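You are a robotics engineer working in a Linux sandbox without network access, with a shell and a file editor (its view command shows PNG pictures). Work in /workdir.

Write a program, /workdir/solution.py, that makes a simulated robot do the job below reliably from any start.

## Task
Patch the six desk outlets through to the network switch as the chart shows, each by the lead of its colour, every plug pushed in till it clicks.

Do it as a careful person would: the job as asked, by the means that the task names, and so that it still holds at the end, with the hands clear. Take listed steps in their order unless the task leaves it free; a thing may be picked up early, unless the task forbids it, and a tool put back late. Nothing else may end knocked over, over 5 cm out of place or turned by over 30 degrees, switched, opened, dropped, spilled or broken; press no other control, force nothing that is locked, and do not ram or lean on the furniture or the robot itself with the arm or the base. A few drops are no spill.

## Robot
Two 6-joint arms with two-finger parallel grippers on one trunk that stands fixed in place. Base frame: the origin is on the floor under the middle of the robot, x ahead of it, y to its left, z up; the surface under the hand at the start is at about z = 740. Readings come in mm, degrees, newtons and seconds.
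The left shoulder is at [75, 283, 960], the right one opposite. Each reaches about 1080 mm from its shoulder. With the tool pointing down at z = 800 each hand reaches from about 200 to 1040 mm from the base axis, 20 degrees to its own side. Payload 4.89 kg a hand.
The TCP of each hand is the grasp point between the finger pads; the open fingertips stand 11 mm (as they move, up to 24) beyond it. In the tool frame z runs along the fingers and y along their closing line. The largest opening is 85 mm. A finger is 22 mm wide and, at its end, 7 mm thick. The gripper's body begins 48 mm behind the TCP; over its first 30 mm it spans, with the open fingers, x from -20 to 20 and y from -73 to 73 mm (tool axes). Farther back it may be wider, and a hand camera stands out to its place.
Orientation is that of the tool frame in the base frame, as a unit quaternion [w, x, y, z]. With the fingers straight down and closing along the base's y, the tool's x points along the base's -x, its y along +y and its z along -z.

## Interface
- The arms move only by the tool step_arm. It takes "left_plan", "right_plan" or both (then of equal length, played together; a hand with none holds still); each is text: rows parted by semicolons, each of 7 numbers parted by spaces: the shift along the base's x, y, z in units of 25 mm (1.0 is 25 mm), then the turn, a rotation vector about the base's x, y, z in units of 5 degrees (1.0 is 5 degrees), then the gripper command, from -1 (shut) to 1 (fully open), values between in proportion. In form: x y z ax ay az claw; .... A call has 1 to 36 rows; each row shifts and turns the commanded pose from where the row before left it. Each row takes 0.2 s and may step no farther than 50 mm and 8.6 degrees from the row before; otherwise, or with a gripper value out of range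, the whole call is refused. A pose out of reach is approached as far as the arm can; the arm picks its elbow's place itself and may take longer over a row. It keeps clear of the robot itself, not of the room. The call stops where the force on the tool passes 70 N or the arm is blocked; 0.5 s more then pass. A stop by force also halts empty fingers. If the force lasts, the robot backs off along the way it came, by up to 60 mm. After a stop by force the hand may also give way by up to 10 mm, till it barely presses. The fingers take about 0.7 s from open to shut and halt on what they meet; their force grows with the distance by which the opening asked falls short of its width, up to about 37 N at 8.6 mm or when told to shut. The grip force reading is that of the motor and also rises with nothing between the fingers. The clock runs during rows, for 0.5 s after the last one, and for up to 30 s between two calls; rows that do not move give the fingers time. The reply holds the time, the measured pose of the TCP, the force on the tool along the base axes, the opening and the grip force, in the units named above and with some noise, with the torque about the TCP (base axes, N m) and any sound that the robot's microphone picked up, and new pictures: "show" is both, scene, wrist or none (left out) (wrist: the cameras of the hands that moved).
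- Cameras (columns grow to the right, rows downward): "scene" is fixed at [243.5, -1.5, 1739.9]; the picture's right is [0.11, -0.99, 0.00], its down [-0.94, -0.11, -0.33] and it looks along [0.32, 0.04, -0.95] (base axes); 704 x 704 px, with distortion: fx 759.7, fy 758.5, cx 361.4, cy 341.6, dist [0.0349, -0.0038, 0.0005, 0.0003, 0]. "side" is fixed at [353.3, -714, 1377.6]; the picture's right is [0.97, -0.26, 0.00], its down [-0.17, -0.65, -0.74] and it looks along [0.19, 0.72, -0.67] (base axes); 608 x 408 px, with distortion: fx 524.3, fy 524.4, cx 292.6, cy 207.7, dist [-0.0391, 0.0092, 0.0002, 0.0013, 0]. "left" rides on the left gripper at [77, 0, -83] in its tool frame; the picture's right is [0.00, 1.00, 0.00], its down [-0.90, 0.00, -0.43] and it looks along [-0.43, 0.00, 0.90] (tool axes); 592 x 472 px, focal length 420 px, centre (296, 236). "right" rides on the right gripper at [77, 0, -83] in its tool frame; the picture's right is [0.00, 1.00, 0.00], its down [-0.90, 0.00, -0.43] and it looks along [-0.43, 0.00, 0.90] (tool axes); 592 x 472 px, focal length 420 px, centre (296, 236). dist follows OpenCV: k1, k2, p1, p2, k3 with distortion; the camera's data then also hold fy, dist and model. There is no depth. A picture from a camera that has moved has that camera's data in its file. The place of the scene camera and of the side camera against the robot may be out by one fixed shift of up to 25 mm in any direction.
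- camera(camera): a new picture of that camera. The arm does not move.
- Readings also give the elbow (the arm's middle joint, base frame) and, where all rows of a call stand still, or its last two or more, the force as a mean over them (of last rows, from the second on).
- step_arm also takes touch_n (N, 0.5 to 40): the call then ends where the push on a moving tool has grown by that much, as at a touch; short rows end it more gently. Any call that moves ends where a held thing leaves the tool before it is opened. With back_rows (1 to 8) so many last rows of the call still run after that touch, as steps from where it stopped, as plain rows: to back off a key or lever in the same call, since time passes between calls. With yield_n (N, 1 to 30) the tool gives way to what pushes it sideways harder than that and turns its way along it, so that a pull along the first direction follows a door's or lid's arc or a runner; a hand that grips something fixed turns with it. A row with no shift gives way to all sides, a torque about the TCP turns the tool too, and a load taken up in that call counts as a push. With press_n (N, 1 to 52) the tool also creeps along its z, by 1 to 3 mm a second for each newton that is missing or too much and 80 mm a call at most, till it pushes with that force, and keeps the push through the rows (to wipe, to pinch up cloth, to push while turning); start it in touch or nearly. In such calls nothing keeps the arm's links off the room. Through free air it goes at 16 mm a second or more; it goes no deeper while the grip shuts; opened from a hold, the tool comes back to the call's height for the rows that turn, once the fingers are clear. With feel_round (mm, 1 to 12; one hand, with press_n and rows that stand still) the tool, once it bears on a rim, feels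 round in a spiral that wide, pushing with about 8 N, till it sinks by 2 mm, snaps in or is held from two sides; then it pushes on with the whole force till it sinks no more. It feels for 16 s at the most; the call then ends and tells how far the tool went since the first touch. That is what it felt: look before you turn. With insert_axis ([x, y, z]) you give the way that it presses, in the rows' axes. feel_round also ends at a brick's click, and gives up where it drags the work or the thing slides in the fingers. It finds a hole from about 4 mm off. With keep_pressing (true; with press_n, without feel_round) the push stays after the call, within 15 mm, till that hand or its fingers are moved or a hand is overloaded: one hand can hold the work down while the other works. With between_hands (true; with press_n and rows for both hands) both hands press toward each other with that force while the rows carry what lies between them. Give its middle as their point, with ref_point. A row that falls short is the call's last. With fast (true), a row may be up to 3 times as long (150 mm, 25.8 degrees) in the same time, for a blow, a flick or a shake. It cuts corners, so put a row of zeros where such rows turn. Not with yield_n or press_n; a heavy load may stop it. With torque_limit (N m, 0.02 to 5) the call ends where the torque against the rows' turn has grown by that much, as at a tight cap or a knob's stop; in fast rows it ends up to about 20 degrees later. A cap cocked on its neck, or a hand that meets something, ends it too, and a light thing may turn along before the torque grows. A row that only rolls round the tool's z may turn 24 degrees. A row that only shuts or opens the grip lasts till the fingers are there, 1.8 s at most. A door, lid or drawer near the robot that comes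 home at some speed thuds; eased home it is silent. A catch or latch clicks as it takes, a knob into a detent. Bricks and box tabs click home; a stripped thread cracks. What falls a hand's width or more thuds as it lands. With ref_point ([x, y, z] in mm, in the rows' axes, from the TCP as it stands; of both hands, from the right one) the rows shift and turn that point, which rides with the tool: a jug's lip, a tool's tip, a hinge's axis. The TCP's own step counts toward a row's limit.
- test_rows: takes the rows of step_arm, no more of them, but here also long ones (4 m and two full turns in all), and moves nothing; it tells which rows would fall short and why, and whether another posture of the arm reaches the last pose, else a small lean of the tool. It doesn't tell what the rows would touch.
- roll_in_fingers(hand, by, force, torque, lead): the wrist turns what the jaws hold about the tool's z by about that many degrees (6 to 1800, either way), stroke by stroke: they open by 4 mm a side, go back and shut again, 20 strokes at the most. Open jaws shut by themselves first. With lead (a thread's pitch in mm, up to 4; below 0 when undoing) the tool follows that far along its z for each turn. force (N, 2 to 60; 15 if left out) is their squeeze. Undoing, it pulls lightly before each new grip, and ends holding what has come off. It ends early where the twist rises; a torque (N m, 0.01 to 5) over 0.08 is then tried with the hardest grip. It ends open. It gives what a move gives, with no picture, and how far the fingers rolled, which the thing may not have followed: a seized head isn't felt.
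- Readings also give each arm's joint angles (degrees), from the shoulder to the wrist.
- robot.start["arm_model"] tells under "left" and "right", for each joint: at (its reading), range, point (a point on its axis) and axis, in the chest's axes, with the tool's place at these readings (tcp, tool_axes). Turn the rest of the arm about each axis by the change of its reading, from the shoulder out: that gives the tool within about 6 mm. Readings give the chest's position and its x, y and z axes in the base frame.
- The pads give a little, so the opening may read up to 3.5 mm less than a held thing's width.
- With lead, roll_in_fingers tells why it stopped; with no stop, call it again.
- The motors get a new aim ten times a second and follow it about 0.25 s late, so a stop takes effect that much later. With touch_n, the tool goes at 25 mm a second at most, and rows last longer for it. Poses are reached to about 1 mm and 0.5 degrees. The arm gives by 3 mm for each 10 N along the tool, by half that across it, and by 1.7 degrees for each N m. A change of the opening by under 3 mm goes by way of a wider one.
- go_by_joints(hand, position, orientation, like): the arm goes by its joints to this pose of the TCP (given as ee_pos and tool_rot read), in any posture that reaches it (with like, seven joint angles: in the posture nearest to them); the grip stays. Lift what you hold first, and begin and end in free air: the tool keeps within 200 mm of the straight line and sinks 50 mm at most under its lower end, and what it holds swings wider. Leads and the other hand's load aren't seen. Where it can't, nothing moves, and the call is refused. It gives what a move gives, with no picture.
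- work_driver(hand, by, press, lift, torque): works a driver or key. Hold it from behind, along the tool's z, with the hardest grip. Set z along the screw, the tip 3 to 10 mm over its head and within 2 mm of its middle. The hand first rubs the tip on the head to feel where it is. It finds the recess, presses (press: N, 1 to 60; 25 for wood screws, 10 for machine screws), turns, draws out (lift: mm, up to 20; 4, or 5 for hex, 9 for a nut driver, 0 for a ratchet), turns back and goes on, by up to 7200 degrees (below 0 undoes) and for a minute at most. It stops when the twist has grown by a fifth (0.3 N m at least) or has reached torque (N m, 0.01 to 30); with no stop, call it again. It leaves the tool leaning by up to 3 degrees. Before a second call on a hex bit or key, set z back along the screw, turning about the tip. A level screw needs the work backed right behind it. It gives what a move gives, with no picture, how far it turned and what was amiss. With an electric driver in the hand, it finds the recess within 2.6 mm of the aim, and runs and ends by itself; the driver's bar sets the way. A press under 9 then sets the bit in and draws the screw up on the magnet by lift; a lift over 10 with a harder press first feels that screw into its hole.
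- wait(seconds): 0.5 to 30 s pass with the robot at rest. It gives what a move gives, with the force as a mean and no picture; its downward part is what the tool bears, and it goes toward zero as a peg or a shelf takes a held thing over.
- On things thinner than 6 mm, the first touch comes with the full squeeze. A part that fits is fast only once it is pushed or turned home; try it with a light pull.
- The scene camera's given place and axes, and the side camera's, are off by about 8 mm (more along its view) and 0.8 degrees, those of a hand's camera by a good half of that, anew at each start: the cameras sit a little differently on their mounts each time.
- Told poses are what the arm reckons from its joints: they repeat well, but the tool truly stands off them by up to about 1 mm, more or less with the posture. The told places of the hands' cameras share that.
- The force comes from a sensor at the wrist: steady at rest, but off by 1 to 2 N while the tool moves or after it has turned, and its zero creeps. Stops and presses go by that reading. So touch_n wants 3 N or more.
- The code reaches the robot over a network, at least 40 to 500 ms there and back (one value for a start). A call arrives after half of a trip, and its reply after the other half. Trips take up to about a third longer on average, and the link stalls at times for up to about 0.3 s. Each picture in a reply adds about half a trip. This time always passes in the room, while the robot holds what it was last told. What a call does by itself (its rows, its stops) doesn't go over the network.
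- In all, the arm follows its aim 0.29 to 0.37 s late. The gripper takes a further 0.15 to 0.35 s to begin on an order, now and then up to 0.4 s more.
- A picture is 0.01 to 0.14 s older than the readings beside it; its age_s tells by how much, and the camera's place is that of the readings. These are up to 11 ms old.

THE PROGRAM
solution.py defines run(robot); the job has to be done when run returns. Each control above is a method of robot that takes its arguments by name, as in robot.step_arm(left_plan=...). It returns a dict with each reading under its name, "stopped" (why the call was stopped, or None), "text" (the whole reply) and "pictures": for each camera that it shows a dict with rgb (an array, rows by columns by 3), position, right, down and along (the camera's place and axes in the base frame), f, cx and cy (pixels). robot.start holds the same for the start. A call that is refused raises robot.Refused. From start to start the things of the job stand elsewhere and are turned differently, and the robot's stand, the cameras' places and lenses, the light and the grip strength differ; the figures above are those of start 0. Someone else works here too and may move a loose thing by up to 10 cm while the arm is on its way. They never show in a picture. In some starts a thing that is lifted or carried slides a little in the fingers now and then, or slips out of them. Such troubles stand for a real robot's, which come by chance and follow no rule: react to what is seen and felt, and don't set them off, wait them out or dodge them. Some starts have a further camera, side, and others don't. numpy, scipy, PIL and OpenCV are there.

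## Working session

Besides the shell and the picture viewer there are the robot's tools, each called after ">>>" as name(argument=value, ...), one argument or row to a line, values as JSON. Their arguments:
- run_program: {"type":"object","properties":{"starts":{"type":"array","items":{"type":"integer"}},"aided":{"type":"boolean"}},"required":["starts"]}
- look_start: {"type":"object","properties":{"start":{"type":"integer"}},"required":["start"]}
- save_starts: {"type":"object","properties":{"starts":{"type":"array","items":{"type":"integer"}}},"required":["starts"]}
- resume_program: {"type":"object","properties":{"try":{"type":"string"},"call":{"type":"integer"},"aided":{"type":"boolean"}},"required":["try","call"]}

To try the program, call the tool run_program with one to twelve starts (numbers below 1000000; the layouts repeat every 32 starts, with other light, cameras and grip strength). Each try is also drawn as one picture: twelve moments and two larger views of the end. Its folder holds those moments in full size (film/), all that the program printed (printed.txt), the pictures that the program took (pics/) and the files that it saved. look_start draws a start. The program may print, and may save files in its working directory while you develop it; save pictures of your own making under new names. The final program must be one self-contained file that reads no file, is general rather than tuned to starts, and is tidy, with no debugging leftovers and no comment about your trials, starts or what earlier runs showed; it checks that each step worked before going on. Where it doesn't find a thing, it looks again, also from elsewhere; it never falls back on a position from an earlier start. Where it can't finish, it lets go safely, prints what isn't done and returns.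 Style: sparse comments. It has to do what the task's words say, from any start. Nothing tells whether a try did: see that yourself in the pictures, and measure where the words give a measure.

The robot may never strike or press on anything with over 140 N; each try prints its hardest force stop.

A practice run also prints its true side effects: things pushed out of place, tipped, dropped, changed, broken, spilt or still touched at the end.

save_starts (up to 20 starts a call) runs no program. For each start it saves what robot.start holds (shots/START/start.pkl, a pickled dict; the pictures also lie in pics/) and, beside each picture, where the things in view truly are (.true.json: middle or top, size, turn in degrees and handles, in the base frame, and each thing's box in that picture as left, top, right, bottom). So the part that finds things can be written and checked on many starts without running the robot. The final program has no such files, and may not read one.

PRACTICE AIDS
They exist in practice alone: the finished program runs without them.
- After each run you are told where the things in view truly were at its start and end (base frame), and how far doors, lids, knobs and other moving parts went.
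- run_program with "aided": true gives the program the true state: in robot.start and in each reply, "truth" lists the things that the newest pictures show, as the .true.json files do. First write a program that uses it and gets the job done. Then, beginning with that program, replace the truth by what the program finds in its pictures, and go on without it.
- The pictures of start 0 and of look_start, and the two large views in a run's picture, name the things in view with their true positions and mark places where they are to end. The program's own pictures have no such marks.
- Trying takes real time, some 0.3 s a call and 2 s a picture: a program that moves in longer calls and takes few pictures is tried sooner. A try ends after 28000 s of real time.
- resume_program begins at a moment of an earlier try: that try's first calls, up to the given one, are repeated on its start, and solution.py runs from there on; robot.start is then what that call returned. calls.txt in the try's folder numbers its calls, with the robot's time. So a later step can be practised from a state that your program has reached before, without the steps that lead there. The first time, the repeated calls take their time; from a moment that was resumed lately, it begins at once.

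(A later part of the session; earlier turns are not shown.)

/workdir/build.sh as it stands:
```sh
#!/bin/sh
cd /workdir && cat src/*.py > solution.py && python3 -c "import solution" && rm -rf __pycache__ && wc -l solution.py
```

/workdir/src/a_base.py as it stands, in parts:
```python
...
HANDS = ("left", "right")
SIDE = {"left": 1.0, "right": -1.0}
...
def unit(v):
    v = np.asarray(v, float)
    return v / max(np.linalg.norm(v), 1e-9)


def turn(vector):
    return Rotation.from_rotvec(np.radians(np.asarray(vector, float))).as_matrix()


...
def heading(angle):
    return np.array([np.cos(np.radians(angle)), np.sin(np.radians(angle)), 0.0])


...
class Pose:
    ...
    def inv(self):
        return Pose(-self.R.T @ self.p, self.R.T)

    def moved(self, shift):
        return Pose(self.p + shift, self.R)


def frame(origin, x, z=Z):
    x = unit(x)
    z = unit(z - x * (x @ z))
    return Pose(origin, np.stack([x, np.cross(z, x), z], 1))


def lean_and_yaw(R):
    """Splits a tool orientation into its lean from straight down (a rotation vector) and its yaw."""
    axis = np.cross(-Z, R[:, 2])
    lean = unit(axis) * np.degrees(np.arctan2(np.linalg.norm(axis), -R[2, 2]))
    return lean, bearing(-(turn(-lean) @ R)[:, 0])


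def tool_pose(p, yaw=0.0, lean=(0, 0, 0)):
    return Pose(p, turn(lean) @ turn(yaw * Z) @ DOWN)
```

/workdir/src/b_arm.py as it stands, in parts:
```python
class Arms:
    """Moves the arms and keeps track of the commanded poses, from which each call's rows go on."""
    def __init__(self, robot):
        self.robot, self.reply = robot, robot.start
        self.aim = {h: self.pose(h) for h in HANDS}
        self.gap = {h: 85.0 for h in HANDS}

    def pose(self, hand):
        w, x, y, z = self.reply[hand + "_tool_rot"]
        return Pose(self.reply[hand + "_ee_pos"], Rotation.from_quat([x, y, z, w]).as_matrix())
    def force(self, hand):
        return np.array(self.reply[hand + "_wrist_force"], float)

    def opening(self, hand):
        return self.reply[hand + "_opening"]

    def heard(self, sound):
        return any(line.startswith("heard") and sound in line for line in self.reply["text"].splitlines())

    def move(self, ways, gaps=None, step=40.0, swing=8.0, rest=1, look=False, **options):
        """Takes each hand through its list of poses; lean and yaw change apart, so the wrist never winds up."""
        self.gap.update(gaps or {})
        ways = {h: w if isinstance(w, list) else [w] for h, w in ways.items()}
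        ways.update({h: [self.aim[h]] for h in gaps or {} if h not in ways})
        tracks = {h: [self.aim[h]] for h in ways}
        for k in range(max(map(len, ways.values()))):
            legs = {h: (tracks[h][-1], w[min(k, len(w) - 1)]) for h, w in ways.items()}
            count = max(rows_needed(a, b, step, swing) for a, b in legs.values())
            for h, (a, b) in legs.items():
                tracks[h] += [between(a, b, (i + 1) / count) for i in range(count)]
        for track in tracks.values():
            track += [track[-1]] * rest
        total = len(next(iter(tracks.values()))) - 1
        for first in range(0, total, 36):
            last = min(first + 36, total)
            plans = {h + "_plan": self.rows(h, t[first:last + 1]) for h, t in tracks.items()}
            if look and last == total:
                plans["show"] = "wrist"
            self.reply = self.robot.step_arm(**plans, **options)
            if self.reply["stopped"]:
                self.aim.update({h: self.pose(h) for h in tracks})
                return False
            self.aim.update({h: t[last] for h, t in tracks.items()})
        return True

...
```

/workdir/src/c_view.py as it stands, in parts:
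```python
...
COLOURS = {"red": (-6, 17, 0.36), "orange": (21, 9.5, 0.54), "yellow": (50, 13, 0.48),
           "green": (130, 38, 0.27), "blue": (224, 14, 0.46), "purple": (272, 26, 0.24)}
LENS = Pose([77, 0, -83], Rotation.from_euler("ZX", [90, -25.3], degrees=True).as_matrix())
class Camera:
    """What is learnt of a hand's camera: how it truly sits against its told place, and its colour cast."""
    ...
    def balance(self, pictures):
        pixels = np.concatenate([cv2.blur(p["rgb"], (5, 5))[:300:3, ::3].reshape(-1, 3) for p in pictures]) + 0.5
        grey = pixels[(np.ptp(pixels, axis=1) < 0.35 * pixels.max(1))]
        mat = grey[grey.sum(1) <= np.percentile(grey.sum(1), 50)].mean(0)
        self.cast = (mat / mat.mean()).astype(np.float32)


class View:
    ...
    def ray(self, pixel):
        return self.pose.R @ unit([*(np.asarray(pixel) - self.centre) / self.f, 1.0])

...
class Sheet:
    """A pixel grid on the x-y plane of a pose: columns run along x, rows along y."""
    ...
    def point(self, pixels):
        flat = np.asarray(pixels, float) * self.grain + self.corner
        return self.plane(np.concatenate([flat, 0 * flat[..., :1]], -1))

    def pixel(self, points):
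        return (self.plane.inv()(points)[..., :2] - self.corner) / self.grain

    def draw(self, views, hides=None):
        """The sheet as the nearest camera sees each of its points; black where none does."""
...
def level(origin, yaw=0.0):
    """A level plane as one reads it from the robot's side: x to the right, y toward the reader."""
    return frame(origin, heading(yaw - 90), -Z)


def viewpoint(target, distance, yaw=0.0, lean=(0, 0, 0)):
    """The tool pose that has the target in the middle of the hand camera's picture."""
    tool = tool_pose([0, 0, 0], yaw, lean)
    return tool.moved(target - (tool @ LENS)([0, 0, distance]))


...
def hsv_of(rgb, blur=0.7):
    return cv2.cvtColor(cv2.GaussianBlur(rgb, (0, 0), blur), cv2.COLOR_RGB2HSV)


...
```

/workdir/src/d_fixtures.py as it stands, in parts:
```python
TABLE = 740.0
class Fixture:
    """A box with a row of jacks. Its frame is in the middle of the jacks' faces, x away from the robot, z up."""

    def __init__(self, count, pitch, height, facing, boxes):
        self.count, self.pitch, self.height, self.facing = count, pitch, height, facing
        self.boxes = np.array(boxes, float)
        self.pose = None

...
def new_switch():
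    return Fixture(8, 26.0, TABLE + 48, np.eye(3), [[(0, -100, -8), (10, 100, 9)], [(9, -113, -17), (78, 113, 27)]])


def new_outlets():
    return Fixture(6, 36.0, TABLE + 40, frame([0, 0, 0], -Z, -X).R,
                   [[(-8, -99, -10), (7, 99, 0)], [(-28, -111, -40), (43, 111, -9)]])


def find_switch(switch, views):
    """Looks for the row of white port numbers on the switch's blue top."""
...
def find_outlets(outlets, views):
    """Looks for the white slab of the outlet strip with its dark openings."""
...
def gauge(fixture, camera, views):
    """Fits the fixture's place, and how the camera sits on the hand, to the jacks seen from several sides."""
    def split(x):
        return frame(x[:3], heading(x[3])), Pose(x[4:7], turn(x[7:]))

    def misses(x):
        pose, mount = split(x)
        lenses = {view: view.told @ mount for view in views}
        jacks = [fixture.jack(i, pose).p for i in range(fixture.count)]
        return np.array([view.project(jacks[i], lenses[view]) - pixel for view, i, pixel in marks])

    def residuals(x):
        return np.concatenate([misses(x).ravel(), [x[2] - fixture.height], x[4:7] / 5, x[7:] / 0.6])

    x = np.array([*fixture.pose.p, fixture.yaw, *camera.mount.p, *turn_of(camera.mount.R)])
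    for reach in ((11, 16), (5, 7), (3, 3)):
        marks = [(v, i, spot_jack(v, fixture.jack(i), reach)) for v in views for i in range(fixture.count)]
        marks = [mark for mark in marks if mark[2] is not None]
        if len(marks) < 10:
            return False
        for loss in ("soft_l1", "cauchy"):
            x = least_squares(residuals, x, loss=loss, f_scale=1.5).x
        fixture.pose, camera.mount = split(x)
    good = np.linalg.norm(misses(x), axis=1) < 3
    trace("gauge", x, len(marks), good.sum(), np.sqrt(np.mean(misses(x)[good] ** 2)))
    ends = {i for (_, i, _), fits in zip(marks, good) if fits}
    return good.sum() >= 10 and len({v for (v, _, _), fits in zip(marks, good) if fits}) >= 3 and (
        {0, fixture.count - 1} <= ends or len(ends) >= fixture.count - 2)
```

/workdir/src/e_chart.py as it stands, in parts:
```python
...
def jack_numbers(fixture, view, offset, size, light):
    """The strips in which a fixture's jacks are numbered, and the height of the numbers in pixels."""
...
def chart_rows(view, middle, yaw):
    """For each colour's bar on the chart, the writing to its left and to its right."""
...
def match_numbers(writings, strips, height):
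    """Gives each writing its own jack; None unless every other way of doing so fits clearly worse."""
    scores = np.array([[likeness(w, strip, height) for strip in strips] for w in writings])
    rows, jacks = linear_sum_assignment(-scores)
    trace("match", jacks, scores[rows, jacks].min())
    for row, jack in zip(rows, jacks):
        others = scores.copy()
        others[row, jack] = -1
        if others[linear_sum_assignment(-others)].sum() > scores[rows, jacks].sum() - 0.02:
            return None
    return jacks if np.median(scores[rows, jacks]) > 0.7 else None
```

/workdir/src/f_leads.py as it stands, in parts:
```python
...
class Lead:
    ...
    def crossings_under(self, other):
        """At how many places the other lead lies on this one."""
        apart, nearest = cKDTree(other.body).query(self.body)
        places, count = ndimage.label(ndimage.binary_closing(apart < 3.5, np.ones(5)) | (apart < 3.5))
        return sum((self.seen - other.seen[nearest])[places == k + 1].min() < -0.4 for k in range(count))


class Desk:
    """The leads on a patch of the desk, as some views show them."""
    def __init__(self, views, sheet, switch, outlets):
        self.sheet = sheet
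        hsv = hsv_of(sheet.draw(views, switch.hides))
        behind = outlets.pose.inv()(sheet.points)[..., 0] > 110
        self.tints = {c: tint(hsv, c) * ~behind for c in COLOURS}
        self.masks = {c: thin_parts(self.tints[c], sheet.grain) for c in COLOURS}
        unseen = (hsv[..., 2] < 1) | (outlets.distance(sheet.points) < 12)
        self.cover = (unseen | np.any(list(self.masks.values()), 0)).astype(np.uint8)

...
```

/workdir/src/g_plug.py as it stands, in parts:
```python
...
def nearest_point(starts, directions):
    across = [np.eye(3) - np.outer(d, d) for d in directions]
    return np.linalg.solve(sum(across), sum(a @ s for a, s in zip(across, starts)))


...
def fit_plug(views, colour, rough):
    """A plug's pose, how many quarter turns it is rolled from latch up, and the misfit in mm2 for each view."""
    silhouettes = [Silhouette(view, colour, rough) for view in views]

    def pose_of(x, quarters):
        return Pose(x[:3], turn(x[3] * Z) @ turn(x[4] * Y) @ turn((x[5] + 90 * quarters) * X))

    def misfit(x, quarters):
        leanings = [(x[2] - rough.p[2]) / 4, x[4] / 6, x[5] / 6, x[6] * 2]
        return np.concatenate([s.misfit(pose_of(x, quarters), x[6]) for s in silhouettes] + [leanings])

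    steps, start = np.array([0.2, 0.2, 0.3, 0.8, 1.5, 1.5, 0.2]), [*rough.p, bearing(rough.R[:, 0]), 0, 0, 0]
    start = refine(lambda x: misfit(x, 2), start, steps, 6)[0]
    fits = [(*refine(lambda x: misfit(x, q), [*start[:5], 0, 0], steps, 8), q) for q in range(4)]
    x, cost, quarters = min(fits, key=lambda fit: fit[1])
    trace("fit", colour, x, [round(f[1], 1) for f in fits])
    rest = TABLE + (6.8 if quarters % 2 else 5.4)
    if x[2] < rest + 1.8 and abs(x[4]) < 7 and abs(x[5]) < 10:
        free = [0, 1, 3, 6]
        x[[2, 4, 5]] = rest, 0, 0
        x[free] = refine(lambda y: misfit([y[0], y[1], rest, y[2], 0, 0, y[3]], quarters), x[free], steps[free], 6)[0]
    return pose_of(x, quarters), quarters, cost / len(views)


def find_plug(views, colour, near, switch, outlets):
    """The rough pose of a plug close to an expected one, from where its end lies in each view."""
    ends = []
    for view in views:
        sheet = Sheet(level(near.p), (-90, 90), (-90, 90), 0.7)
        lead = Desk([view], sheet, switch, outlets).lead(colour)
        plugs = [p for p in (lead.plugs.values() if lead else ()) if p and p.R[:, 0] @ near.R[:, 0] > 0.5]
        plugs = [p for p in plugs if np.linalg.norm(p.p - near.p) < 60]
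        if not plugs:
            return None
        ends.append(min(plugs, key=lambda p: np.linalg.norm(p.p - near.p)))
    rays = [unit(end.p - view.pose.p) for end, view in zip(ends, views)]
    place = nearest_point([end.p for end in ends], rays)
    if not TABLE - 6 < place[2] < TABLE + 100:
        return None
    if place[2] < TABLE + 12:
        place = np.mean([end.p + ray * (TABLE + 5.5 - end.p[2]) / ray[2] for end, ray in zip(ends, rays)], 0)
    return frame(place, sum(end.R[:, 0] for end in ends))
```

```bash
cd /workdir && python3 - <<'E'
s=open('src/b_arm.py').read()
s=s.replace('''        self.gap = {h: 85.0 for h in HANDS}

''','''        self.gap = {h: 85.0 for h in HANDS}
        self.sounds = {"snap": 0, "pop": 0}

''')
a=s.index("    def heard"); b=s.index("    def move")
s=s[:a]+s[b:]
s=s.replace('''            if self.reply["stopped"]:
''','''            for line in self.reply["text"].splitlines():
                for sound in self.sounds:
                    self.sounds[sound] += line.startswith("heard") and sound in line
            trace_reply(self.reply)
            if self.reply["stopped"]:
''')
open('src/b_arm.py','w').write(s)

s=open('src/d_fixtures.py').read()
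s=s.replace('''    def __init__(self, count, pitch, height, facing, boxes):
        self.count, self.pitch, self.height, self.facing = count, pitch, height, facing
''','''    def __init__(self, count, pitch, height, facing, boxes):
        self.count, self.pitch, self.height, self.facing = count, pitch, height, facing
''')
s=s.replace('Fixture(8, 26.0, TABLE + 48, np.eye(3), [[(0, -100, -8), (10, 100, 9)], [(9, -113, -17), (78, 113, 27)]])','Fixture(8, 26.0, TABLE + 46, np.eye(3), [[(0, -100, -8), (10, 100, 9)], [(9, -113, -46), (78, 113, 28)]])')
s=s.replace('''    trace("gauge", x, len(marks), good.sum(), np.sqrt(np.mean(misses(x)[good] ** 2)))
''','''    trace("gauge", x.round(1), good.sum())
''')
open('src/d_fixtures.py','w').write(s)

s=open('src/e_chart.py').read()
s=s.replace('''    trace("match", jacks, scores[rows, jacks].min())
''','')
open('src/e_chart.py','w').write(s)

s=open('src/f_leads.py').read()
s+='''
    def room(self, points, colour):
        """How far each point is from the leads of other colours."""
        if colour not in self.rooms:
            others = np.any([mask for c, mask in self.masks.items() if c != colour], 0)
            self.rooms[colour] = cv2.distanceTransform((~others).astype(np.uint8), cv2.DIST_L2, 3) * self.sheet.grain
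        return ndimage.map_coordinates(self.rooms[colour], self.sheet.pixel(points).T[::-1], order=1, mode="nearest")
'''
s=s.replace('''        self.sheet = sheet
        hsv = hsv_of(sheet.draw(views, switch.hides))''','''        self.sheet, self.rooms = sheet, {}
        hsv = hsv_of(sheet.draw(views, switch.hides))''')
open('src/f_leads.py','w').write(s)

s=open('src/g_plug.py').read()
a=s.index("def find_plug")
s=s[:a]+'''def find_plug(views, desks, colour, near):
    """The rough pose of a plug close to an expected one, from where its end lies in each view."""
    ends = []
    for desk in desks:
        lead = desk.lead(colour)
        plugs = [p for p in (lead.plugs.values() if lead else ()) if p and p.R[:, 0] @ near.R[:, 0] > 0.5]
        plugs = [p for p in plugs if np.linalg.norm(p.p - near.p) < 60]
        if not plugs:
            return None
        ends.append(min(plugs, key=lambda p: np.linalg.norm(p.p - near.p)))
    rays = [unit(end.p - view.pose.p) for end, view in zip(ends, views)]
    place = nearest_point([end.p for end in ends], rays)
    if not TABLE - 6 < place[2] < TABLE + 100:
        return None
    if place[2] < TABLE + 12:
        place = np.mean([end.p + ray * (TABLE + 5.5 - end.p[2]) / ray[2] for end, ray in zip(ends, rays)], 0)
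    return frame(place, sum(end.R[:, 0] for end in ends))
'''
s=s.replace('''    trace("fit", colour, x, [round(f[1], 1) for f in fits])
''','''    trace("  fit", colour, x[:6].round(1), [round(f[1]) for f in fits])
''')
open('src/g_plug.py','w').write(s)
E
cat > src/h_grasp.py <<'E'


TIP = 24.0
SHUT = 0.0


def grip(slant, camera_ahead, forward=0.0, raised=0.0):
    """The tool's pose against a level plug that it takes from above, with the fingertips just clear of the desk."""
    sine, cosine = np.sin(np.radians(slant)), np.cos(np.radians(slant))
    origin = [forward - TIP * sine - 11 * cosine, 0, TIP * cosine + 11 * sine - 4.7 + raised]
    return frame(origin, np.array([cosine, 0, sine]) * (1 if camera_ahead else -1), np.array([sine, 0, -cosine]))


PATCH_GRIP = {"left": grip(0, False, -1.0), "right": grip(38, True)}


def hand_outline(gap):
    """Points on the outside of the hand and its camera, in the tool frame."""
    rings = np.array([(TIP, 11, gap / 2 + 7), (-2, 11, gap / 2 + 9), (-14, 14, gap / 2 + 22), (-30, 19, gap / 2 + 38),
                      (-60, 20, 68), (-78, 36, 60), (-150, 45, 45)])
    rings = np.stack([np.interp(np.arange(0, 6.01, 0.25), range(7), column) for column in rings.T], 1)
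    body = [(a * x, b * y, z) for z, x, y in rings for a, b in itertools.product((-1, 0, 1), repeat=2)]
    return np.vstack([body, LENS(list(itertools.product((-16, 16), (-16, 16), (-26, 4))))])


def fingertips(gap, width):
    """Points on the ends of the fingers, all the way that they sweep as they shut on a thing."""
    across = np.arange(width / 2 + 1.5, gap / 2 + 7.6, 1.5)
    return np.array([(x, side * y, TIP) for x in np.linspace(-11, 11, 9) for side in (-1, 1) for y in across])


class Handle:
    """A place at which a lead can be taken: a plug, or the cable some way back from one.

    `level` is its frame with z up; `quarters` is how far the lead is rolled there from latch up."""

    def __init__(self, colour, pose, quarters, desks, back=0.0):
        self.colour, self.pose, self.quarters, self.desks, self.back = colour, pose, quarters, desks, back
        self.level = pose @ Pose(R=turn(-90 * quarters * X))
        self.width = 5.5 if back else 11.0 if quarters % 2 else 13.7

    def opening_for(self, tool, fixtures):
        """The widest opening with which the hand can come down here, or None."""
        for gap in np.array([14, 10, 7]) + max(self.width, 11):
            outline, tips = tool(hand_outline(gap)), tool(fingertips(gap, self.width))
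            low = tips[tips[:, 2] < TABLE + 5.7]
            if (min(fixture.distance(outline).min() for fixture in fixtures) > 2
                    and all((desk.room(low, self.colour) > 0).all() for desk in self.desks)):
                return gap
        return None


class Grasp:
    def __init__(self, handle, tool, gap):
        self.handle, self.tool, self.gap = handle, tool, gap

    def above(self, height):
        return self.tool.moved(height * Z)
E
cat > src/j_job.py <<'E'


# Distance, yaw and forward lean of the looks at each fixture.
SIGHTS = {"left": [(280, 0, 0), (210, 0, 22), (190, 55, 30), (180, 0, 40), (230, -55, 30)],
          "right": [(230, 0, 0), (260, 0, 12), (220, 70, 12), (200, 0, 30), (220, -70, 12)]}
PARK = {h: tool_pose([480, 540 * SIDE[h], 1090]) for h in HANDS}
CARRY = TABLE + 200
LEAD_LENGTH = 540.0
LOOP_REACH = 250.0
PECKS = [(0, 0)] + [radius * heading(angle)[1::-1] for radius, count in ((1.8, 6), (3.6, 10))
                    for angle in sorted(np.arange(count) * 360 / count, key=lambda a: -abs(heading(a)[0]))]


def other(hand):
    return HANDS[hand == "left"]


class Job:
    def __init__(self, robot):
        self.arms = Arms(robot)
        self.cameras = {h: Camera() for h in HANDS}
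        self.switch, self.outlets = new_switch(), new_outlets()
        self.fixtures = {"left": self.switch, "right": self.outlets}
        self.jacks, self.loose = {}, {}
        self.offset = {"left": np.array([0, 0, 2.4]), "right": np.array([0, 0, 3.9])}
        self.held, self.desk = {}, None

    @property
    def middle(self):
        return (self.switch.pose.p + self.outlets.pose.p) / 2

    def jack(self, colour, hand):
        return self.fixtures[hand].jack(self.jacks[colour][hand])

    def look(self, ways, gaps=None):
        if not self.arms.move(ways, gaps, rest=2, look=True):
            self.arms.move({h: self.arms.aim[h] for h in ways}, rest=2, look=True)
        trace_pictures(self.arms.reply["pictures"])
        return {h: View(self.arms.reply["pictures"][h], self.cameras[h]) for h in ways}

    def find_fixtures(self):
        """Finds and measures the switch and the outlets; returns each hand's view of their numbers."""
        for x, y in ((700, -30), (760, -130), (640, 70), (780, 70), (620, -130), (700, -30)):
            self.look({h: tool_pose([x, y + 160 * SIDE[h], 1090]) for h in HANDS})
            pictures = self.arms.reply["pictures"]
            for hand, camera in self.cameras.items():
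                camera.mount = Pose()
                camera.balance([pictures[hand]])
            views = [View(pictures[h], self.cameras[h]) for h in HANDS]
            if find_switch(self.switch, views) and find_outlets(self.outlets, views[1:]):
                looks = [self.look(self.sights(k)) for k in range(5)]
                if all(gauge(self.fixtures[h], self.cameras[h], [look[h] for look in looks]) for h in HANDS):
                    return looks[0]
        return None

    def sights(self, index, shift=0.0):
        ways = {}
        for hand, fixture in self.fixtures.items():
            distance, yaw, lean = SIGHTS[hand][index]
            ways[hand] = viewpoint(fixture.pose.p, distance + shift, yaw, [0, -lean, 0])
        return ways

    def read_chart(self, numbers):
        x, y, _ = self.middle
        for back, aside, lean in ((165, 0, 58), (195, 30, 62), (150, -30, 54), (230, 0, 66)):
            numbers = numbers or self.look(self.sights(0, aside))
            view = self.look({"left": tool_pose([x - 165, y + 330, 1060]),
                              "right": tool_pose([x - back, y + aside, 1060], 0, [0, -lean, 0])})["right"]
            rows = chart_rows(view, [x + 130, y, TABLE + 196], self.switch.yaw)
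            if len(rows) == len(COLOURS):
                ports = match_numbers([row[1] for row in rows.values()],
                                      *jack_numbers(self.switch, numbers["left"], [26, 0, 26], (12, 13), True))
                outlets = match_numbers([row[0] for row in rows.values()],
                                        *jack_numbers(self.outlets, numbers["right"], [-15.5, 0, -9], (18, 8), False))
                if ports is not None and outlets is not None:
                    self.jacks = {c: {"left": p, "right": o} for c, p, o in zip(rows, ports, outlets)}
                    self.loose = {c: set(HANDS) for c in rows}
                    return True
            numbers = None
        return False

    def survey(self, shift):
        x, y, _ = self.middle
        views = []
        for back in (80, 380):
            views += self.look({h: tool_pose([x - back + shift, y + 205 * SIDE[h] + shift, 1090]) for h in HANDS},
                               dict.fromkeys(HANDS, 85.0)).values()
        sheet = Sheet(level([0, y, TABLE + 4]), (-520, 520), (-x - 150, -240), 1.0)
        self.desk = Desk(views, sheet, self.switch, self.outlets)
        leads = {c: self.desk.lead(c) for c, ends in self.loose.items() if ends}
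        trace_desk(self, views, leads)
        return {c: lead for c, lead in leads.items() if lead}

    def nearer_hand(self, point):
        return "left" if point[1] > self.middle[1] else "right"

    def examine(self, colour, plugs):
        """Takes a close look at plugs, each with the hand under whose name it is given."""
        looks = []
        for tip, lean in ((-30, -4), (-8, 24)):
            ways = {h: viewpoint(p.p, 255, 90, [tip, lean * np.sign(500 - p.p[0]), 0]) for h, p in plugs.items()}
            looks.append(self.look({**PARK, **ways} if len(plugs) < 2 and not looks else ways))
        handles = {}
        for hand, near in plugs.items():
            views, sheet = [look[hand] for look in looks], Sheet(level(near.p), (-90, 90), (-90, 90), 0.7)
            desks = [Desk([view], sheet, self.switch, self.outlets) for view in views]
            rough = find_plug(views, desks, colour, near)
            if rough:
                pose, quarters, misfit = fit_plug(views, colour, rough)
                if misfit < 35:
                    handles[hand] = Handle(colour, pose, quarters, desks)
        return handles

    def plug_handles(self, lead):
        """The lead's loose plugs, by the hand that is to plug each in."""
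        plugs = {h: p for h, p in lead.plugs.items() if p and self.switch.distance(p.p) > 35}
        loose = self.loose[lead.colour]
        if len(loose) == 1:
            hand = next(iter(loose))
            jack = self.jack(lead.colour, other(hand)).p
            far = max(HANDS, key=lambda h: np.linalg.norm(lead.line[0 if h == "left" else -1] - jack))
            plugs = {hand: plugs[far]} if far in plugs else {}
        if len(plugs) == 2 and plugs["left"].p[1] - plugs["right"].p[1] > 300:
            return self.examine(lead.colour, plugs)
        found = {h: self.examine(lead.colour, {self.nearer_hand(p.p): p}) for h, p in plugs.items()}
        return {h: next(iter(handle.values())) for h, handle in found.items() if handle}

    def under_loops(self, point):
        """Whether a point lies where the leads that are plugged in already hang."""
        spans = [self.jack(c, h).p[1] for c, ends in self.loose.items() for h in HANDS if h not in ends]
        return bool(spans) and point[0] > self.middle[0] - LOOP_REACH and min(spans) - 20 < point[1] < max(spans) + 30

    def patch_grasps(self, colour, handles):
        """Grasps from which all the lead's loose plugs can go straight into their jacks, or None."""
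        grasps = {}
        for hand in self.loose[colour]:
            handle = handles.get(hand)
            if not handle or handle.quarters or handle.level.R[2, 2] < 0.95:
                return None
            tool = handle.pose @ PATCH_GRIP[hand]
            gap = handle.opening_for(tool, self.fixtures.values())
            trace("  patch grasp", hand, gap, self.under_loops(handle.pose.p))
            if not gap or not -30 < lean_and_yaw(tool.R)[1] < 150 or SIDE[hand] * (tool.p - self.middle)[1] < -100:
                return None
            grasps[hand] = Grasp(handle, tool, gap)
        if len(grasps) == 2:
            left, right = (handles[h].pose.p for h in HANDS)
            if left[1] - right[1] < 300 or self.under_loops(left) or self.under_loops(right):
                return None
        return grasps

    def moving_grasp(self, lead, handles, ends):
        """The best grasp by which to lay the lead out anew, or None."""
        options = [(handle, raised, 40 * raised + 100 * self.under_loops(handle.pose.p) + 30 * (end == "right"))
                   for end, handle in handles.items() for raised in (0, max(TABLE + 10.6 - handle.pose.p[2], 1))]
        quarters = {end: handle.quarters for end, handle in handles.items()}
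        for end in ends:
            line = lead.line if end == "left" else lead.line[::-1]
            roll = quarters.get(end, -quarters.get(other(end), 0) % 4)
            for k in range(25, len(line) // 2, 8):
                pose = frame([*line[k, :2], TABLE + 5.4], line[k - 5] - line[k + 5]) @ Pose([11, 0, 0], turn(90 * roll * X))
                options.append((Handle(lead.colour, pose, roll, [self.desk], 2.0 * k), 0, 300 + 2 * k))
        for handle, raised, _ in sorted(options, key=lambda option: option[2]):
            tools = [handle.level @ grip(0, ahead, 3.0 if not handle.back else 0.0, raised) for ahead in (False, True)]
            for tool in sorted(tools, key=lambda t: abs(lean_and_yaw(t.R)[1] - 20)):
                gap = handle.opening_for(tool, self.fixtures.values())
                if gap and abs(lean_and_yaw(tool.R)[1]) < 150:
                    trace("  moving grasp", handle.pose.p.round(), handle.back, raised, handle.quarters, gap)
                    return Grasp(handle, tool, gap)
        return None

    def take(self, grasps):
        """Shuts the hands on their handles; returns whether each holds what it should."""
        arms = self.arms
        ways = {h: g.above(CARRY - g.tool.p[2]) for h, g in grasps.items()}
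        arms.move({**PARK, **ways}, {h: g.gap for h, g in grasps.items()})
        reached = (arms.move({h: g.above(22) for h, g in grasps.items()}, step=30)
                   and arms.move({h: g.tool for h, g in grasps.items()}, step=8, rest=2))
        trace("  at", [(h, (arms.pose(h).p - g.tool.p).round(1), arms.force(h).round()) for h, g in grasps.items()])
        if reached and all(np.linalg.norm(arms.pose(h).p - g.tool.p) < 2.5 for h, g in grasps.items()):
            arms.move({}, dict.fromkeys(grasps, SHUT), rest=4)
            self.held = {h: g.handle.pose.inv() @ arms.pose(h) for h, g in grasps.items()}
            trace("  shut", [(arms.opening(h), arms.reply[h + "_finger_force"]) for h in grasps])
            trace_hold(self, grasps)
            if all(-3.5 < arms.opening(h) - g.handle.width < 1.5 for h, g in grasps.items()):
                return True
        self.let_go({h: g.gap for h, g in grasps.items()})
        return False

    def let_go(self, gaps):
        arms = self.arms
        arms.move({}, gaps, rest=3)
        self.held = {h: hold for h, hold in self.held.items() if h not in gaps}
        clear = {h: arms.aim[h] @ Pose([0, 0, -45]) for h in gaps}
        arms.move({h: [pose, pose.moved(max(CARRY - pose.p[2], 0) * Z)] for h, pose in clear.items()}, step=25)

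    def carry(self, ways, **options):
        """Moves held plugs through poses of their own; returns whether they are all still held at the end."""
        arrived = self.arms.move({h: [pose @ self.held[h] for pose in way] for h, way in ways.items()}, **options)
        for hand in [h for h in self.held if self.arms.opening(h) < 2]:
            trace("  lost", hand)
            del self.held[hand]
        return arrived and all(h in self.held for h in ways)

    def plug_pose(self, hand):
        return self.arms.pose(hand) @ self.held[hand].inv()

    def free_strip(self, colour):
        """Where to put the lead's plugs down, in the open on the robot's side of the desk."""
        x, y, _ = self.middle
        loose = self.loose[colour]
        if len(loose) == 2:
            layouts = [{h: [depth, y + aside + 265 * SIDE[h]] for h in HANDS}
                       for depth in np.arange(x - LOOP_REACH - 40, 295, -15) for aside in (0, -25, 25)]
        else:
            hand = next(iter(loose))
            jack = self.jack(colour, other(hand)).p
            layouts = [{hand: jack[:2] + reach * heading(180 - SIDE[hand] * angle)[:2]}
                       for angle in (45, 55, 35, 25) for reach in (410, 380, 350)]

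        def room(layout):
            spots = [[p[0] + u, p[1] + v, TABLE] for p in layout.values() for u in (-25, 0, 25) for v in (-40, 0, 40)]
            return min(self.desk.room(np.array(spots), colour).min(), 30)

        return {h: frame([*p, TABLE + 7], SIDE[h] * Y) for h, p in max(layouts, key=room).items()}

    def lay_out(self, colour, hand, end, handle):
        """Draws the lead off the desk by one end, and lays it down straight and latch up."""
        here, target = self.plug_pose(hand), self.free_strip(colour)[end]
        along, quarters = SIDE[end] * Y, handle.quarters
        pitch, height = {0: (0, 0), 2: (55, 90)}.get(quarters, (30, 80))
        hanging = target.R @ turn(90 * quarters * Z) @ turn(-pitch * Y) @ turn(90 * quarters * X)
        last = Pose(target.p + height * Z - (handle.back + 0.7 * height) * along, hanging)
        way = [here.moved(45 * Z)]
        if len(self.loose[colour]) == 2:
            drop = LEAD_LENGTH - handle.back + 30
            way += [here.moved([last.p[0] - here.p[0], 0, 70]), Pose([last.p[0], here.p[1] / 2, TABLE + drop], hanging),
                    Pose([*(last.p - (drop - height + 30) * along)[:2], TABLE + drop], hanging)]
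        else:
            way += [Pose([*(here.p + last.p)[:2] / 2, TABLE + 150], here.R), last.moved(50 * Z)]
        done = self.carry({hand: way}, step=35, rest=4)
        trace_scene(self)
        if done:
            self.carry({hand: [last]}, step=25)
            trace_scene(self)
        self.let_go({hand: 30.0})

    def put_down(self, colour):
        """Gives up on the plugs in hand and puts them back on the desk."""
        empty = {h: 21.0 for h in HANDS if h not in self.held and self.arms.gap[h] == SHUT}
        if empty:
            self.let_go(empty)
        if self.held:
            targets = self.free_strip(colour)
            if len(self.held) == 1:
                self.arms.move({h: PARK[h] for h in HANDS if h not in self.held})
            lifted = {h: self.plug_pose(h) for h in self.held}
            self.carry({h: [p.moved(max(TABLE + 140 - p.p[2], 0) * Z), targets[h].moved(140 * Z), targets[h]]
                        for h, p in lifted.items()}, step=25)
            self.let_go({h: 30.0 for h in list(self.held)} or dict.fromkeys(lifted, 30.0))

    def bring_to_jacks(self, colour):
        ways, both = {}, len(self.held) == 2
        covered = any(len(ends) < 2 for c, ends in self.loose.items() if c != colour)
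        places = {h: self.plug_pose(h) for h in self.held}
        centre = np.mean([place.p for place in places.values()], 0)
        for hand, here in places.items():
            way = [here.moved(40 * Z + 0.05 * (centre - here.p))]
            if both and covered:
                depth = min(self.middle[0] - LOOP_REACH - 70, centre[0])
                way.append(Pose([depth, way[0].p[1], TABLE + 50], here.R))
            way.append(Pose([*(way[-1].p + 0.1 * (centre - way[-1].p))[:2], TABLE + 170], here.R))
            jack = self.jack(colour, hand) @ Pose(self.offset[hand])
            over = jack @ Pose([-30, 0, 0])
            ways[hand] = way + [Pose([*over.p[:2], TABLE + 170], over.R), over]
        return self.carry(ways, step=30)

    def push(self, hand, aim):
        """Feeds the plug toward a jack in small steps; returns whether it clicked in."""
        arms, axis = self.arms, aim.R[:, 0]
        if not self.carry({hand: [aim @ Pose([-13, 0, 0])]}, step=12, rest=2):
            return False
        snaps, rest, touch, fed = arms.sounds["snap"], arms.force(hand), None, -7.0
        log = []
        while fed < 12 and self.carry({hand: [aim @ Pose([fed, 0, 0])]}, step=4, rest=0):
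            depth, load = aim.inv()(self.plug_pose(hand).p)[0], (rest - arms.force(hand)) @ axis
            log.append("%.1f:%.0f" % (depth, load))
            if arms.sounds["snap"] > snaps:
                trace("  push", hand, *log, "snap")
                return True
            touch = depth if touch is None and load > 3 else touch
            if load > 32 or (load > 11 and depth < -5 and depth < touch + 1.5):
                break
            fed += 2.0
        trace("  push", hand, *log)
        if hand in self.held:
            self.carry({hand: [aim @ Pose([-13, 0, 0])]}, step=8, rest=0)
        return False

    def seat(self, colour, hand):
        jack = self.jack(colour, hand)
        for peck in PECKS:
            if hand not in self.held:
                break
            if self.push(hand, jack @ Pose(self.offset[hand] + [0, *peck])):
                self.loose[colour].remove(hand)
                found = jack.inv()(self.plug_pose(hand).p)
                trace("  seated", colour, hand, found.round(1), (jack.R.T @ self.arms.force(hand)).round())
                self.arms.move({hand: self.arms.aim[hand].moved(self.arms.pose(hand).p - self.arms.aim[hand].p)}, rest=0)
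                self.let_go({hand: 21.0})
                return True
        return False

    def patch(self, colour, grasps):
        if not self.take(grasps):
            return
        if self.bring_to_jacks(colour):
            trace_hold(self, grasps)
            all(self.seat(colour, hand) for hand in HANDS if hand in grasps)
        self.put_down(colour)

    def work(self):
        tries = dict.fromkeys(COLOURS, 0)
        for step in range(40):
            if not any(self.loose.values()):
                break
            leads = self.survey(20 * (step % 3 - 1))
            whole = [lead for c, lead in leads.items() if len(self.loose[c]) == 2]
            buried = {c: sum(lead.crossings_under(top) for top in whole if top is not lead) for c, lead in leads.items()}
            order = [c for c in leads if tries[c] < 8]
            if not order:
                break
            colour = min(order, key=lambda c: (len(self.loose[c]) + buried[c] + tries[c] // 3, self.jacks[c]["right"]))
            lead = leads[colour]
            tries[colour] += 1
            trace("t=%.0f" % self.arms.reply["clock"], colour, sorted(self.loose[colour]), {c[0]: (buried[c], int(l.length)) for c, l in leads.items()})
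            handles = self.plug_handles(lead)
            grasps = None if buried[colour] and len(self.loose[colour]) == 2 else self.patch_grasps(colour, handles)
            if grasps:
                self.patch(colour, grasps)
                continue
            tethered = len(self.loose[colour]) == 1
            grasp = self.moving_grasp(lead, handles, () if tethered else HANDS)
            if grasp:
                hand = self.nearer_hand(grasp.tool.p)
                if self.take({hand: grasp}):
                    self.lay_out(colour, hand, next(iter(self.loose[colour])) if tethered else hand, grasp.handle)


def run(robot):
    job = Job(robot)
    trace_begin(job)
    numbers = job.find_fixtures()
    if not numbers:
        print("Nothing is patched: the switch and the outlets were not found.")
    elif not job.read_chart(numbers):
        print("Nothing is patched: the chart could not be read.")
    else:
        job.work()
        for colour, ends in job.loose.items():
            if ends:
                print("Not done: the %s lead is loose at its %s end." % (colour, " and ".join(sorted(ends))))
    job.arms.move(PARK)
    trace_end(job)
E
cat > src/z_exp.py <<'E'


import pickle
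LOG={'pics':[],'holds':[],'n':0}
def trace(*a): print(*a)
def trace_pictures(p): LOG['pics'].append(p)
def trace_reply(r):
    LOG['n']+=1
    h=[l for l in r['text'].splitlines() if l.startswith('heard') and l!='heard: snap']
    if r['stopped'] or h: print('  ! call',LOG['n'],str(r['stopped'])[:170],h)
def trace_desk(job,views,leads):
    im=np.clip(job.desk.sheet.draw(views)[...,::-1]*1.3,0,255).astype(np.uint8).copy()
    for l in leads.values():
        if l is None: continue
        cv2.polylines(im,[job.desk.sheet.pixel(l.line).round().astype(np.int32)],False,(255,255,255),1)
        for p in l.plugs.values():
            if p is not None:
                a,b=job.desk.sheet.pixel(p([[0,0,0],[25,0,0]])).round().astype(int); cv2.arrowedLine(im,tuple(a),tuple(b),(255,255,255),1)
    cv2.imwrite('desk%03d.jpg'%LOG['n'],im)
def trace_hold(job,grasps):
    v=job.look({h:job.arms.aim[h] for h in grasps})
    LOG['holds'].append((len(LOG['pics'])-1,{h:(grasps[h].handle.colour,job.plug_pose(h).p,job.plug_pose(h).R,job.held[h].p,job.held[h].R) for h in grasps if h in job.held}))
def trace_scene(job):
    job.arms.robot.camera(camera='side' if 'side' in job.arms.robot.start['pictures'] else 'scene'); LOG['n']+=1
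def trace_begin(job): np.set_printoptions(precision=2,suppress=True,linewidth=200)
def trace_end(job):
    print('END t=%.0f'%job.arms.reply['clock'],job.arms.sounds,{c:e for c,e in job.loose.items() if e})
    LOG['mount']={h:(c.mount.p,c.mount.R,c.cast) for h,c in job.cameras.items()}
    LOG['fix']={h:(f.pose.p,f.yaw) for h,f in job.fixtures.items() if f.pose}
    pickle.dump(LOG,open('log.pkl','wb'))
E
./build.sh; python3 - <<'E'
import pickle
s=pickle.load(open('/workdir/shots/0/start.pkl','rb')); print(s['arm_model']['right']['range'], list(s.keys()))
E
```

```text
1133 solution.py
[[-170.0, 170.0], [-95.0, 112.0], [0.0, 0.0], [2.0, 164.0], [-66.0, 273.0], [-170.0, 170.0], [-175.0, 175.0]] ['stopped', 'text', 'clock', 'left_ee_pos', 'left_tool_rot', 'left_wrist_force', 'left_wrist_torque', 'left_opening', 'left_finger_force', 'left_joint angles', 'left_elbow', 'right_ee_pos', 'right_tool_rot', 'right_wrist_force', 'right_wrist_torque', 'right_opening', 'right_finger_force', 'right_joint angles', 'right_elbow', 'chest position', 'chest axes', 'pictures', 'arm_model']
```

```bash
cd /workdir && python3 - <<'E'
s=open('src/j_job.py').read()
s=s.replace('''def other(hand):
    return HANDS[hand == "left"]
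''','''def other(hand):
    return HANDS[hand == "left"]


def hanging(end, quarters):
    """How to hold a rolled lead's end so that the lead, laid toward that side, comes to lie latch up."""
    pitch = (0, 30, 55, 30)[quarters]
    return turn((90 * SIDE[end] - 90 * quarters) * Z) @ turn(-pitch * Y) @ turn(90 * quarters * X)
''')
s=s.replace('''        along, quarters = SIDE[end] * Y, handle.quarters
        pitch, height = {0: (0, 0), 2: (55, 90)}.get(quarters, (30, 80))
        hanging = target.R @ turn(90 * quarters * Z) @ turn(-pitch * Y) @ turn(90 * quarters * X)
        last = Pose(target.p + height * Z - (handle.back + 0.7 * height) * along, hanging)
''','''        along, height = SIDE[end] * Y, 90 if handle.quarters else 0
        last = Pose(target.p + height * Z - (handle.back + 0.7 * height) * along, hanging(end, handle.quarters))
''')
s=s.replace("TABLE + drop], hanging)","TABLE + drop], last.R)")
s=s.replace('''    def moving_grasp(self, lead, handles, ends):
        """The best grasp by which to lay the lead out anew, or None."""
''','''    def leading_end(self, handle):
        """The side toward which the handle is to be laid down."""
        loose = self.loose[handle.colour]
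        return self.nearer_hand(handle.pose.p) if len(loose) == 2 else next(iter(loose))

    def moving_grasp(self, lead, handles):
        """The best grasp by which to lay the lead out anew, or None."""
''')
s=s.replace("        for end in ends:\n            line = lead.line","        for end in HANDS if len(self.loose[lead.colour]) == 2 else ():\n            line = lead.line")
s=s.replace('''                if gap and abs(lean_and_yaw(tool.R)[1]) < 150:
''','''                laying = hanging(self.leading_end(handle), handle.quarters) @ handle.pose.R.T @ tool.R
                if gap and all(abs(lean_and_yaw(R)[1]) < 140 for R in (tool.R, laying)):
''')
s=s.replace('''    def lay_out(self, colour, hand, end, handle):
        """Draws the lead off the desk by one end, and lays it down straight and latch up."""
''','''    def lay_out(self, hand, handle):
        """Draws the lead off the desk by one end, and lays it down straight and latch up."""
        colour, end = handle.colour, self.leading_end(handle)
''')
s=s.replace('''            tethered = len(self.loose[colour]) == 1
            grasp = self.moving_grasp(lead, handles, () if tethered else HANDS)
''','''            grasp = self.moving_grasp(lead, handles)
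''')
s=s.replace("self.lay_out(colour, hand, next(iter(self.loose[colour])) if tethered else hand, grasp.handle)","self.lay_out(hand, grasp.handle)")
open('src/j_job.py','w').write(s)
E
./build.sh
```

```text
1143 solution.py
```

>>> run_program(
  starts=[0,19],
)

```text
start 0: the program ran to its end; ended at 1245 s after 395 calls; force stops 2, the hardest at 70 N; side effects: none; picture: runs/010_start0/film.png
truly, at the start (base frame, mm): patch lead middle [685.0, -78.0, 743.0]; patch plug middle [693.0, 187.0, 745.0], turned 178.0 degrees; patch plug middle [677.0, -343.0, 745.0], turned -2.0 degrees; patch lead middle [447.0, -78.0, 743.0]; patch plug middle [458.0, 187.0, 745.0], turned 178.0 degrees; patch plug middle [439.0, -342.0, 745.0], turned -2.0 degrees; patch lead middle [671.0, 7.0, 743.0]; patch plug middle [681.0, 272.0, 745.0], turned 178.0 degrees; patch plug middle [662.0, -258.0, 745.0], turned -2.0 degrees; patch lead middle [565.0, 20.0, 744.0]; patch plug middle [596.0, 278.0, 745.0], turned 179.0 degrees; patch plug middle [450.0, -207.0, 750.0], turned -47.0 degrees; patch lead middle [608.0, -57.0, 743.0]; patch plug middle [621.0, 208.0, 745.0], turned 176.0 degrees; patch plug middle [588.0, -321.0, 745.0], turned -4.0 degrees; patch lead middle [527.0, -34.0, 743.0]
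truly, at the end (base frame, mm): patch lead middle [378.0, 173.0, 743.0]; patch plug middle [369.0, 438.0, 746.0], turned -179.0 degrees; patch plug middle [378.0, -92.0, 745.0], turned -3.0 degrees; patch lead middle [300.0, 101.0, 743.0]; patch plug middle [308.0, 366.0, 746.0], turned 179.0 degrees; patch plug middle [288.0, -164.0, 745.0], turned -6.0 degrees; patch lead middle [671.0, 7.0, 743.0]; patch plug middle [681.0, 272.0, 745.0], turned 178.0 degrees; patch plug middle [662.0, -258.0, 745.0], turned -2.0 degrees; patch lead middle [565.0, 20.0, 744.0]; patch plug middle [596.0, 278.0, 745.0], turned 179.0 degrees; patch plug middle [450.0, -206.0, 746.0], turned -47.0 degrees; patch lead middle [608.0, -57.0, 743.0]; patch plug middle [621.0, 208.0, 745.0], turned 176.0 degrees; patch plug middle [588.0, -321.0, 745.0], turned -4.0 degrees; patch lead middle [526.0, -34.0, 743.0]
moving grasp [378. -99. 745.] 0.0 0 0 27.7
  at [('right', array([ 1.7,  8.2, -1.3]), array([ 1., -4., 14.]))]
t=1107 yellow ['left', 'right'] {'r': (0, 542), 'o': (0, 544), 'y': (0, 540), 'g': (0, 544), 'b': (np.int64(0), 540), 'p': (np.int64(1), 546)}
  fit yellow [ 287.6 -170.1  745.4  -95.5    0.3   -1. ] [14, 100, 72, 104]
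  patch grasp right 27.7 False
  moving grasp [ 288. -170.  745.] 0.0 0 0 27.7
  at [('right', array([ 2. ,  8.2, -1.4]), array([ 0., -5., 20.]))]
t=1135 yellow ['left', 'right'] {'r': (0, 540), 'o': (0, 544), 'y': (0, 540), 'g': (0, 542), 'b': (np.int64(0), 538), 'p': (np.int64(1), 548)}
  fit yellow [ 287.7 -170.3  745.8  -95.5    0.2   -1.2] [14, 102, 72, 107]
  patch grasp right 27.7 False
  moving grasp [ 288. -170.  745.] 0.0 0 0 27.7
  at [('right', array([ 1.5,  8.1, -1.3]), array([ 1., -4., 20.]))]
t=1163 green ['left', 'right'] {'r': (0, 542), 'o': (0, 544), 'y': (0, 540), 'g': (0, 544), 'b': (np.int64(0), 538), 'p': (np.int64(1), 548)}
  fit green [ 662.  -265.1  745.7  -91.4    2.     1. ] [14, 104, 69, 98]
  patch grasp right 27.7 False
  moving grasp [ 662. -265.  745.] 0.0 0 0 27.7
  at [('right', array([ 1.5,  8.4, -1.4]), array([-1., -2., 16.]))]
t=1191 green ['left', 'right'] {'r': (0, 542), 'o': (0, 544), 'y': (0, 540), 'g': (0, 544), 'b': (np.int64(0), 538), 'p': (np.int64(1), 546)}
  fit green [ 662.3 -264.9  745.7  -91.2    2.     1.9] [16, 106, 69, 101]
  patch grasp right 27.7 False
  moving grasp [ 662. -265.  745.] 0.0 0 0 27.7
  at [('right', array([ 2.2, 10.2, -1.6]), array([-1., -3., 16.]))]
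t=1220 blue ['left', 'right'] {'r': (0, 542), 'o': (0, 542), 'y': (0, 540), 'g': (0, 542), 'b': (np.int64(0), 538), 'p': (np.int64(1), 548)}
  fit blue [ 444.5 -210.8  745.9 -137.2    3.    -1.5] [18, 111, 82, 116]
  patch grasp right 27.7 False
  moving grasp [ 444. -211.  745.] 0.0 0 0 27.7
  at [('right', array([ 2.3, 10.2, -1.5]), array([-2., -3., 22.]))]
Not done: the red lead is loose at its left and right end.
Not done: the orange lead is loose at its left and right end.
Not done: the yellow lead is loose at its left and right end.
Not done: the green lead is loose at its left and right end.
Not done: the blue lead is loose at its left and right end.
Not done: the purple lead is loose at its left and right end.
END t=1245 {'snap': 0, 'pop': 0} {'red': {'right', 'left'}, 'orange': {'right', 'left'}, 'yellow': {'right', 'left'}, 'green': {'right', 'left'}, 'blue': {'right', 'left'}, 'purple': {'right', 'left'}}

start 19: the program ran to its end; ended at 1387 s after 433 calls; force stops 4, the hardest at 70 N; side effects: none; picture: runs/010_start19/film.png
truly, at the start (base frame, mm): patch lead middle [594.0, -40.0, 743.0]; patch plug middle [618.0, 225.0, 745.0], turned 176.0 degrees; patch plug middle [561.0, -303.0, 745.0], turned -7.0 degrees; patch lead middle [545.0, 94.0, 743.0]; patch plug middle [544.0, 359.0, 745.0], turned -180.0 degrees; patch plug middle [547.0, -171.0, 745.0], turned 0.0 degrees; patch lead middle [685.0, -28.0, 743.0]; patch plug middle [726.0, 234.0, 745.0], turned 172.0 degrees; patch plug middle [643.0, -290.0, 745.0], turned -10.0 degrees; patch lead middle [587.0, 32.0, 745.0]; patch plug middle [581.0, 296.0, 745.0], turned 0.0 degrees; patch plug middle [596.0, -233.0, 745.0], turned -180.0 degrees; patch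 lead middle [726.0, 87.0, 743.0]; patch plug middle [743.0, 352.0, 745.0], turned 176.0 degrees; patch plug middle [709.0, -177.0, 745.0], turned -4.0 degrees; patch lead middle [639.0, 86.0, 743.0]
truly, at the end (base frame, mm): patch lead middle [421.0, 205.0, 743.0]; patch plug middle [417.0, 470.0, 746.0], turned -179.0 degrees; patch plug middle [424.0, -61.0, 745.0], turned 1.0 degrees; patch lead middle [702.0, 100.0, 792.0]; patch plug middle [746.0, 266.0, 787.0], turned 90.0 degrees; patch plug middle [783.0, -82.0, 787.0], turned -91.0 degrees; patch lead middle [480.0, -250.0, 743.0]; patch plug middle [453.0, 13.0, 745.0], turned -168.0 degrees; patch plug middle [480.0, -514.0, 745.0], turned -2.0 degrees; patch lead middle [343.0, 162.0, 743.0]; patch plug middle [343.0, 427.0, 746.0], turned -180.0 degrees; patch plug middle [344.0, -103.0, 745.0], turned 0.0 degrees; patch lead middle [726.0, 87.0, 743.0]; patch plug middle [743.0, 352.0, 745.0], turned 176.0 degrees; patch plug middle [709.0, -177.0, 745.0], turned -4.0 degrees; patch lead middle [638.0, 86.0, 743.0]
{'r': (0, 392), 'o': (0, 276), 'g': (0, 370), 'b': (0, 324), 'p': (0, 244)}
  moving grasp [422. 435. 745.] 50.0 0 0 25
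  ! call 359 stopped in row 7 (left hand): the force on the tool passed its limit at 70 N (the readings are from after the stop); the commanded pose is now the measured one []
  at [('left', array([  2.2, 154.5,  40.8]), array([1., 1., 8.]))]
t=1151 red ['left', 'right'] {'r': (0, 522), 'o': (0, 538), 'g': (0, 520), 'b': (0, 460), 'p': (0, 538)}
  fit red [421.3 474.2 745.1  89.8   1.8   2.2] [28, 100, 68, 96]
  patch grasp left 27.7 False
  moving grasp [421. 474. 745.] 0.0 0 0 27.7
  at [('left', array([-0.3, -0.4, -0.5]), array([2., 1., 4.]))]
  shut [(13.6, 40.1)]
t=1204 green ['left', 'right'] {'r': (0, 380), 'o': (0, 264), 'g': (0, 358), 'b': (0, 310), 'p': (0, 230)}
  moving grasp [ 493. -181.  745.] 50.0 0 0 25
  at [('right', array([ -10.5, -275.7,   -1. ]), array([-3.,  5., 10.]))]
t=1235 green ['left', 'right'] {'r': (0, 352), 'o': (0, 236), 'g': (0, 372), 'b': (0, 284), 'p': (0, 204)}
  moving grasp [ 493. -167.  745.] 50.0 0 0 25
  at [('right', array([ -11.9, -275.3,   -1.2]), array([-4.,  5., 14.]))]
t=1266 blue ['left', 'right'] {'r': (0, 328), 'o': (0, 210), 'g': (0, 388), 'b': (0, 260), 'p': (0, 178)}
  moving grasp [342. 392. 745.] 50.0 0 0 25
  at [('left', array([ -0.4, 193. ,  -0.8]), array([2., 1., 7.]))]
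t=1293 blue ['left', 'right'] {'r': (0, 376), 'o': (0, 258), 'g': (0, 358), 'b': (0, 310), 'p': (0, 226)}
  moving grasp [343. 392. 745.] 50.0 0 0 25
  at [('left', array([  1.1, 193.4,  -1.2]), array([1., 1., 8.]))]
t=1321 orange ['left', 'right'] {'r': (0, 350), 'o': (0, 234), 'g': (0, 372), 'b': (0, 282), 'p': (0, 202)}
t=1344 orange ['left', 'right'] {'r': (0, 324), 'o': (0, 210), 'g': (0, 386), 'b': (0, 258), 'p': (0, 178)}
t=1362 purple ['left', 'right'] {'r': (0, 376), 'o': (0, 262), 'g': (0, 360), 'b': (0, 306), 'p': (0, 230)}
  moving grasp [633. 315. 745.] 50.0 0 0 25
  at [('left', array([  1.7, 193.6,  -0.8]), array([ 0.,  1., 10.]))]
Not done: the red lead is loose at its left and right end.
Not done: the orange lead is loose at its left and right end.
Not done: the green lead is loose at its left and right end.
Not done: the blue lead is loose at its left and right end.
Not done: the purple lead is loose at its left and right end.
END t=1386 {'snap': 2, 'pop': 0} {'red': {'left', 'right'}, 'orange': {'left', 'right'}, 'green': {'left', 'right'}, 'blue': {'left', 'right'}, 'purple': {'left', 'right'}}
```

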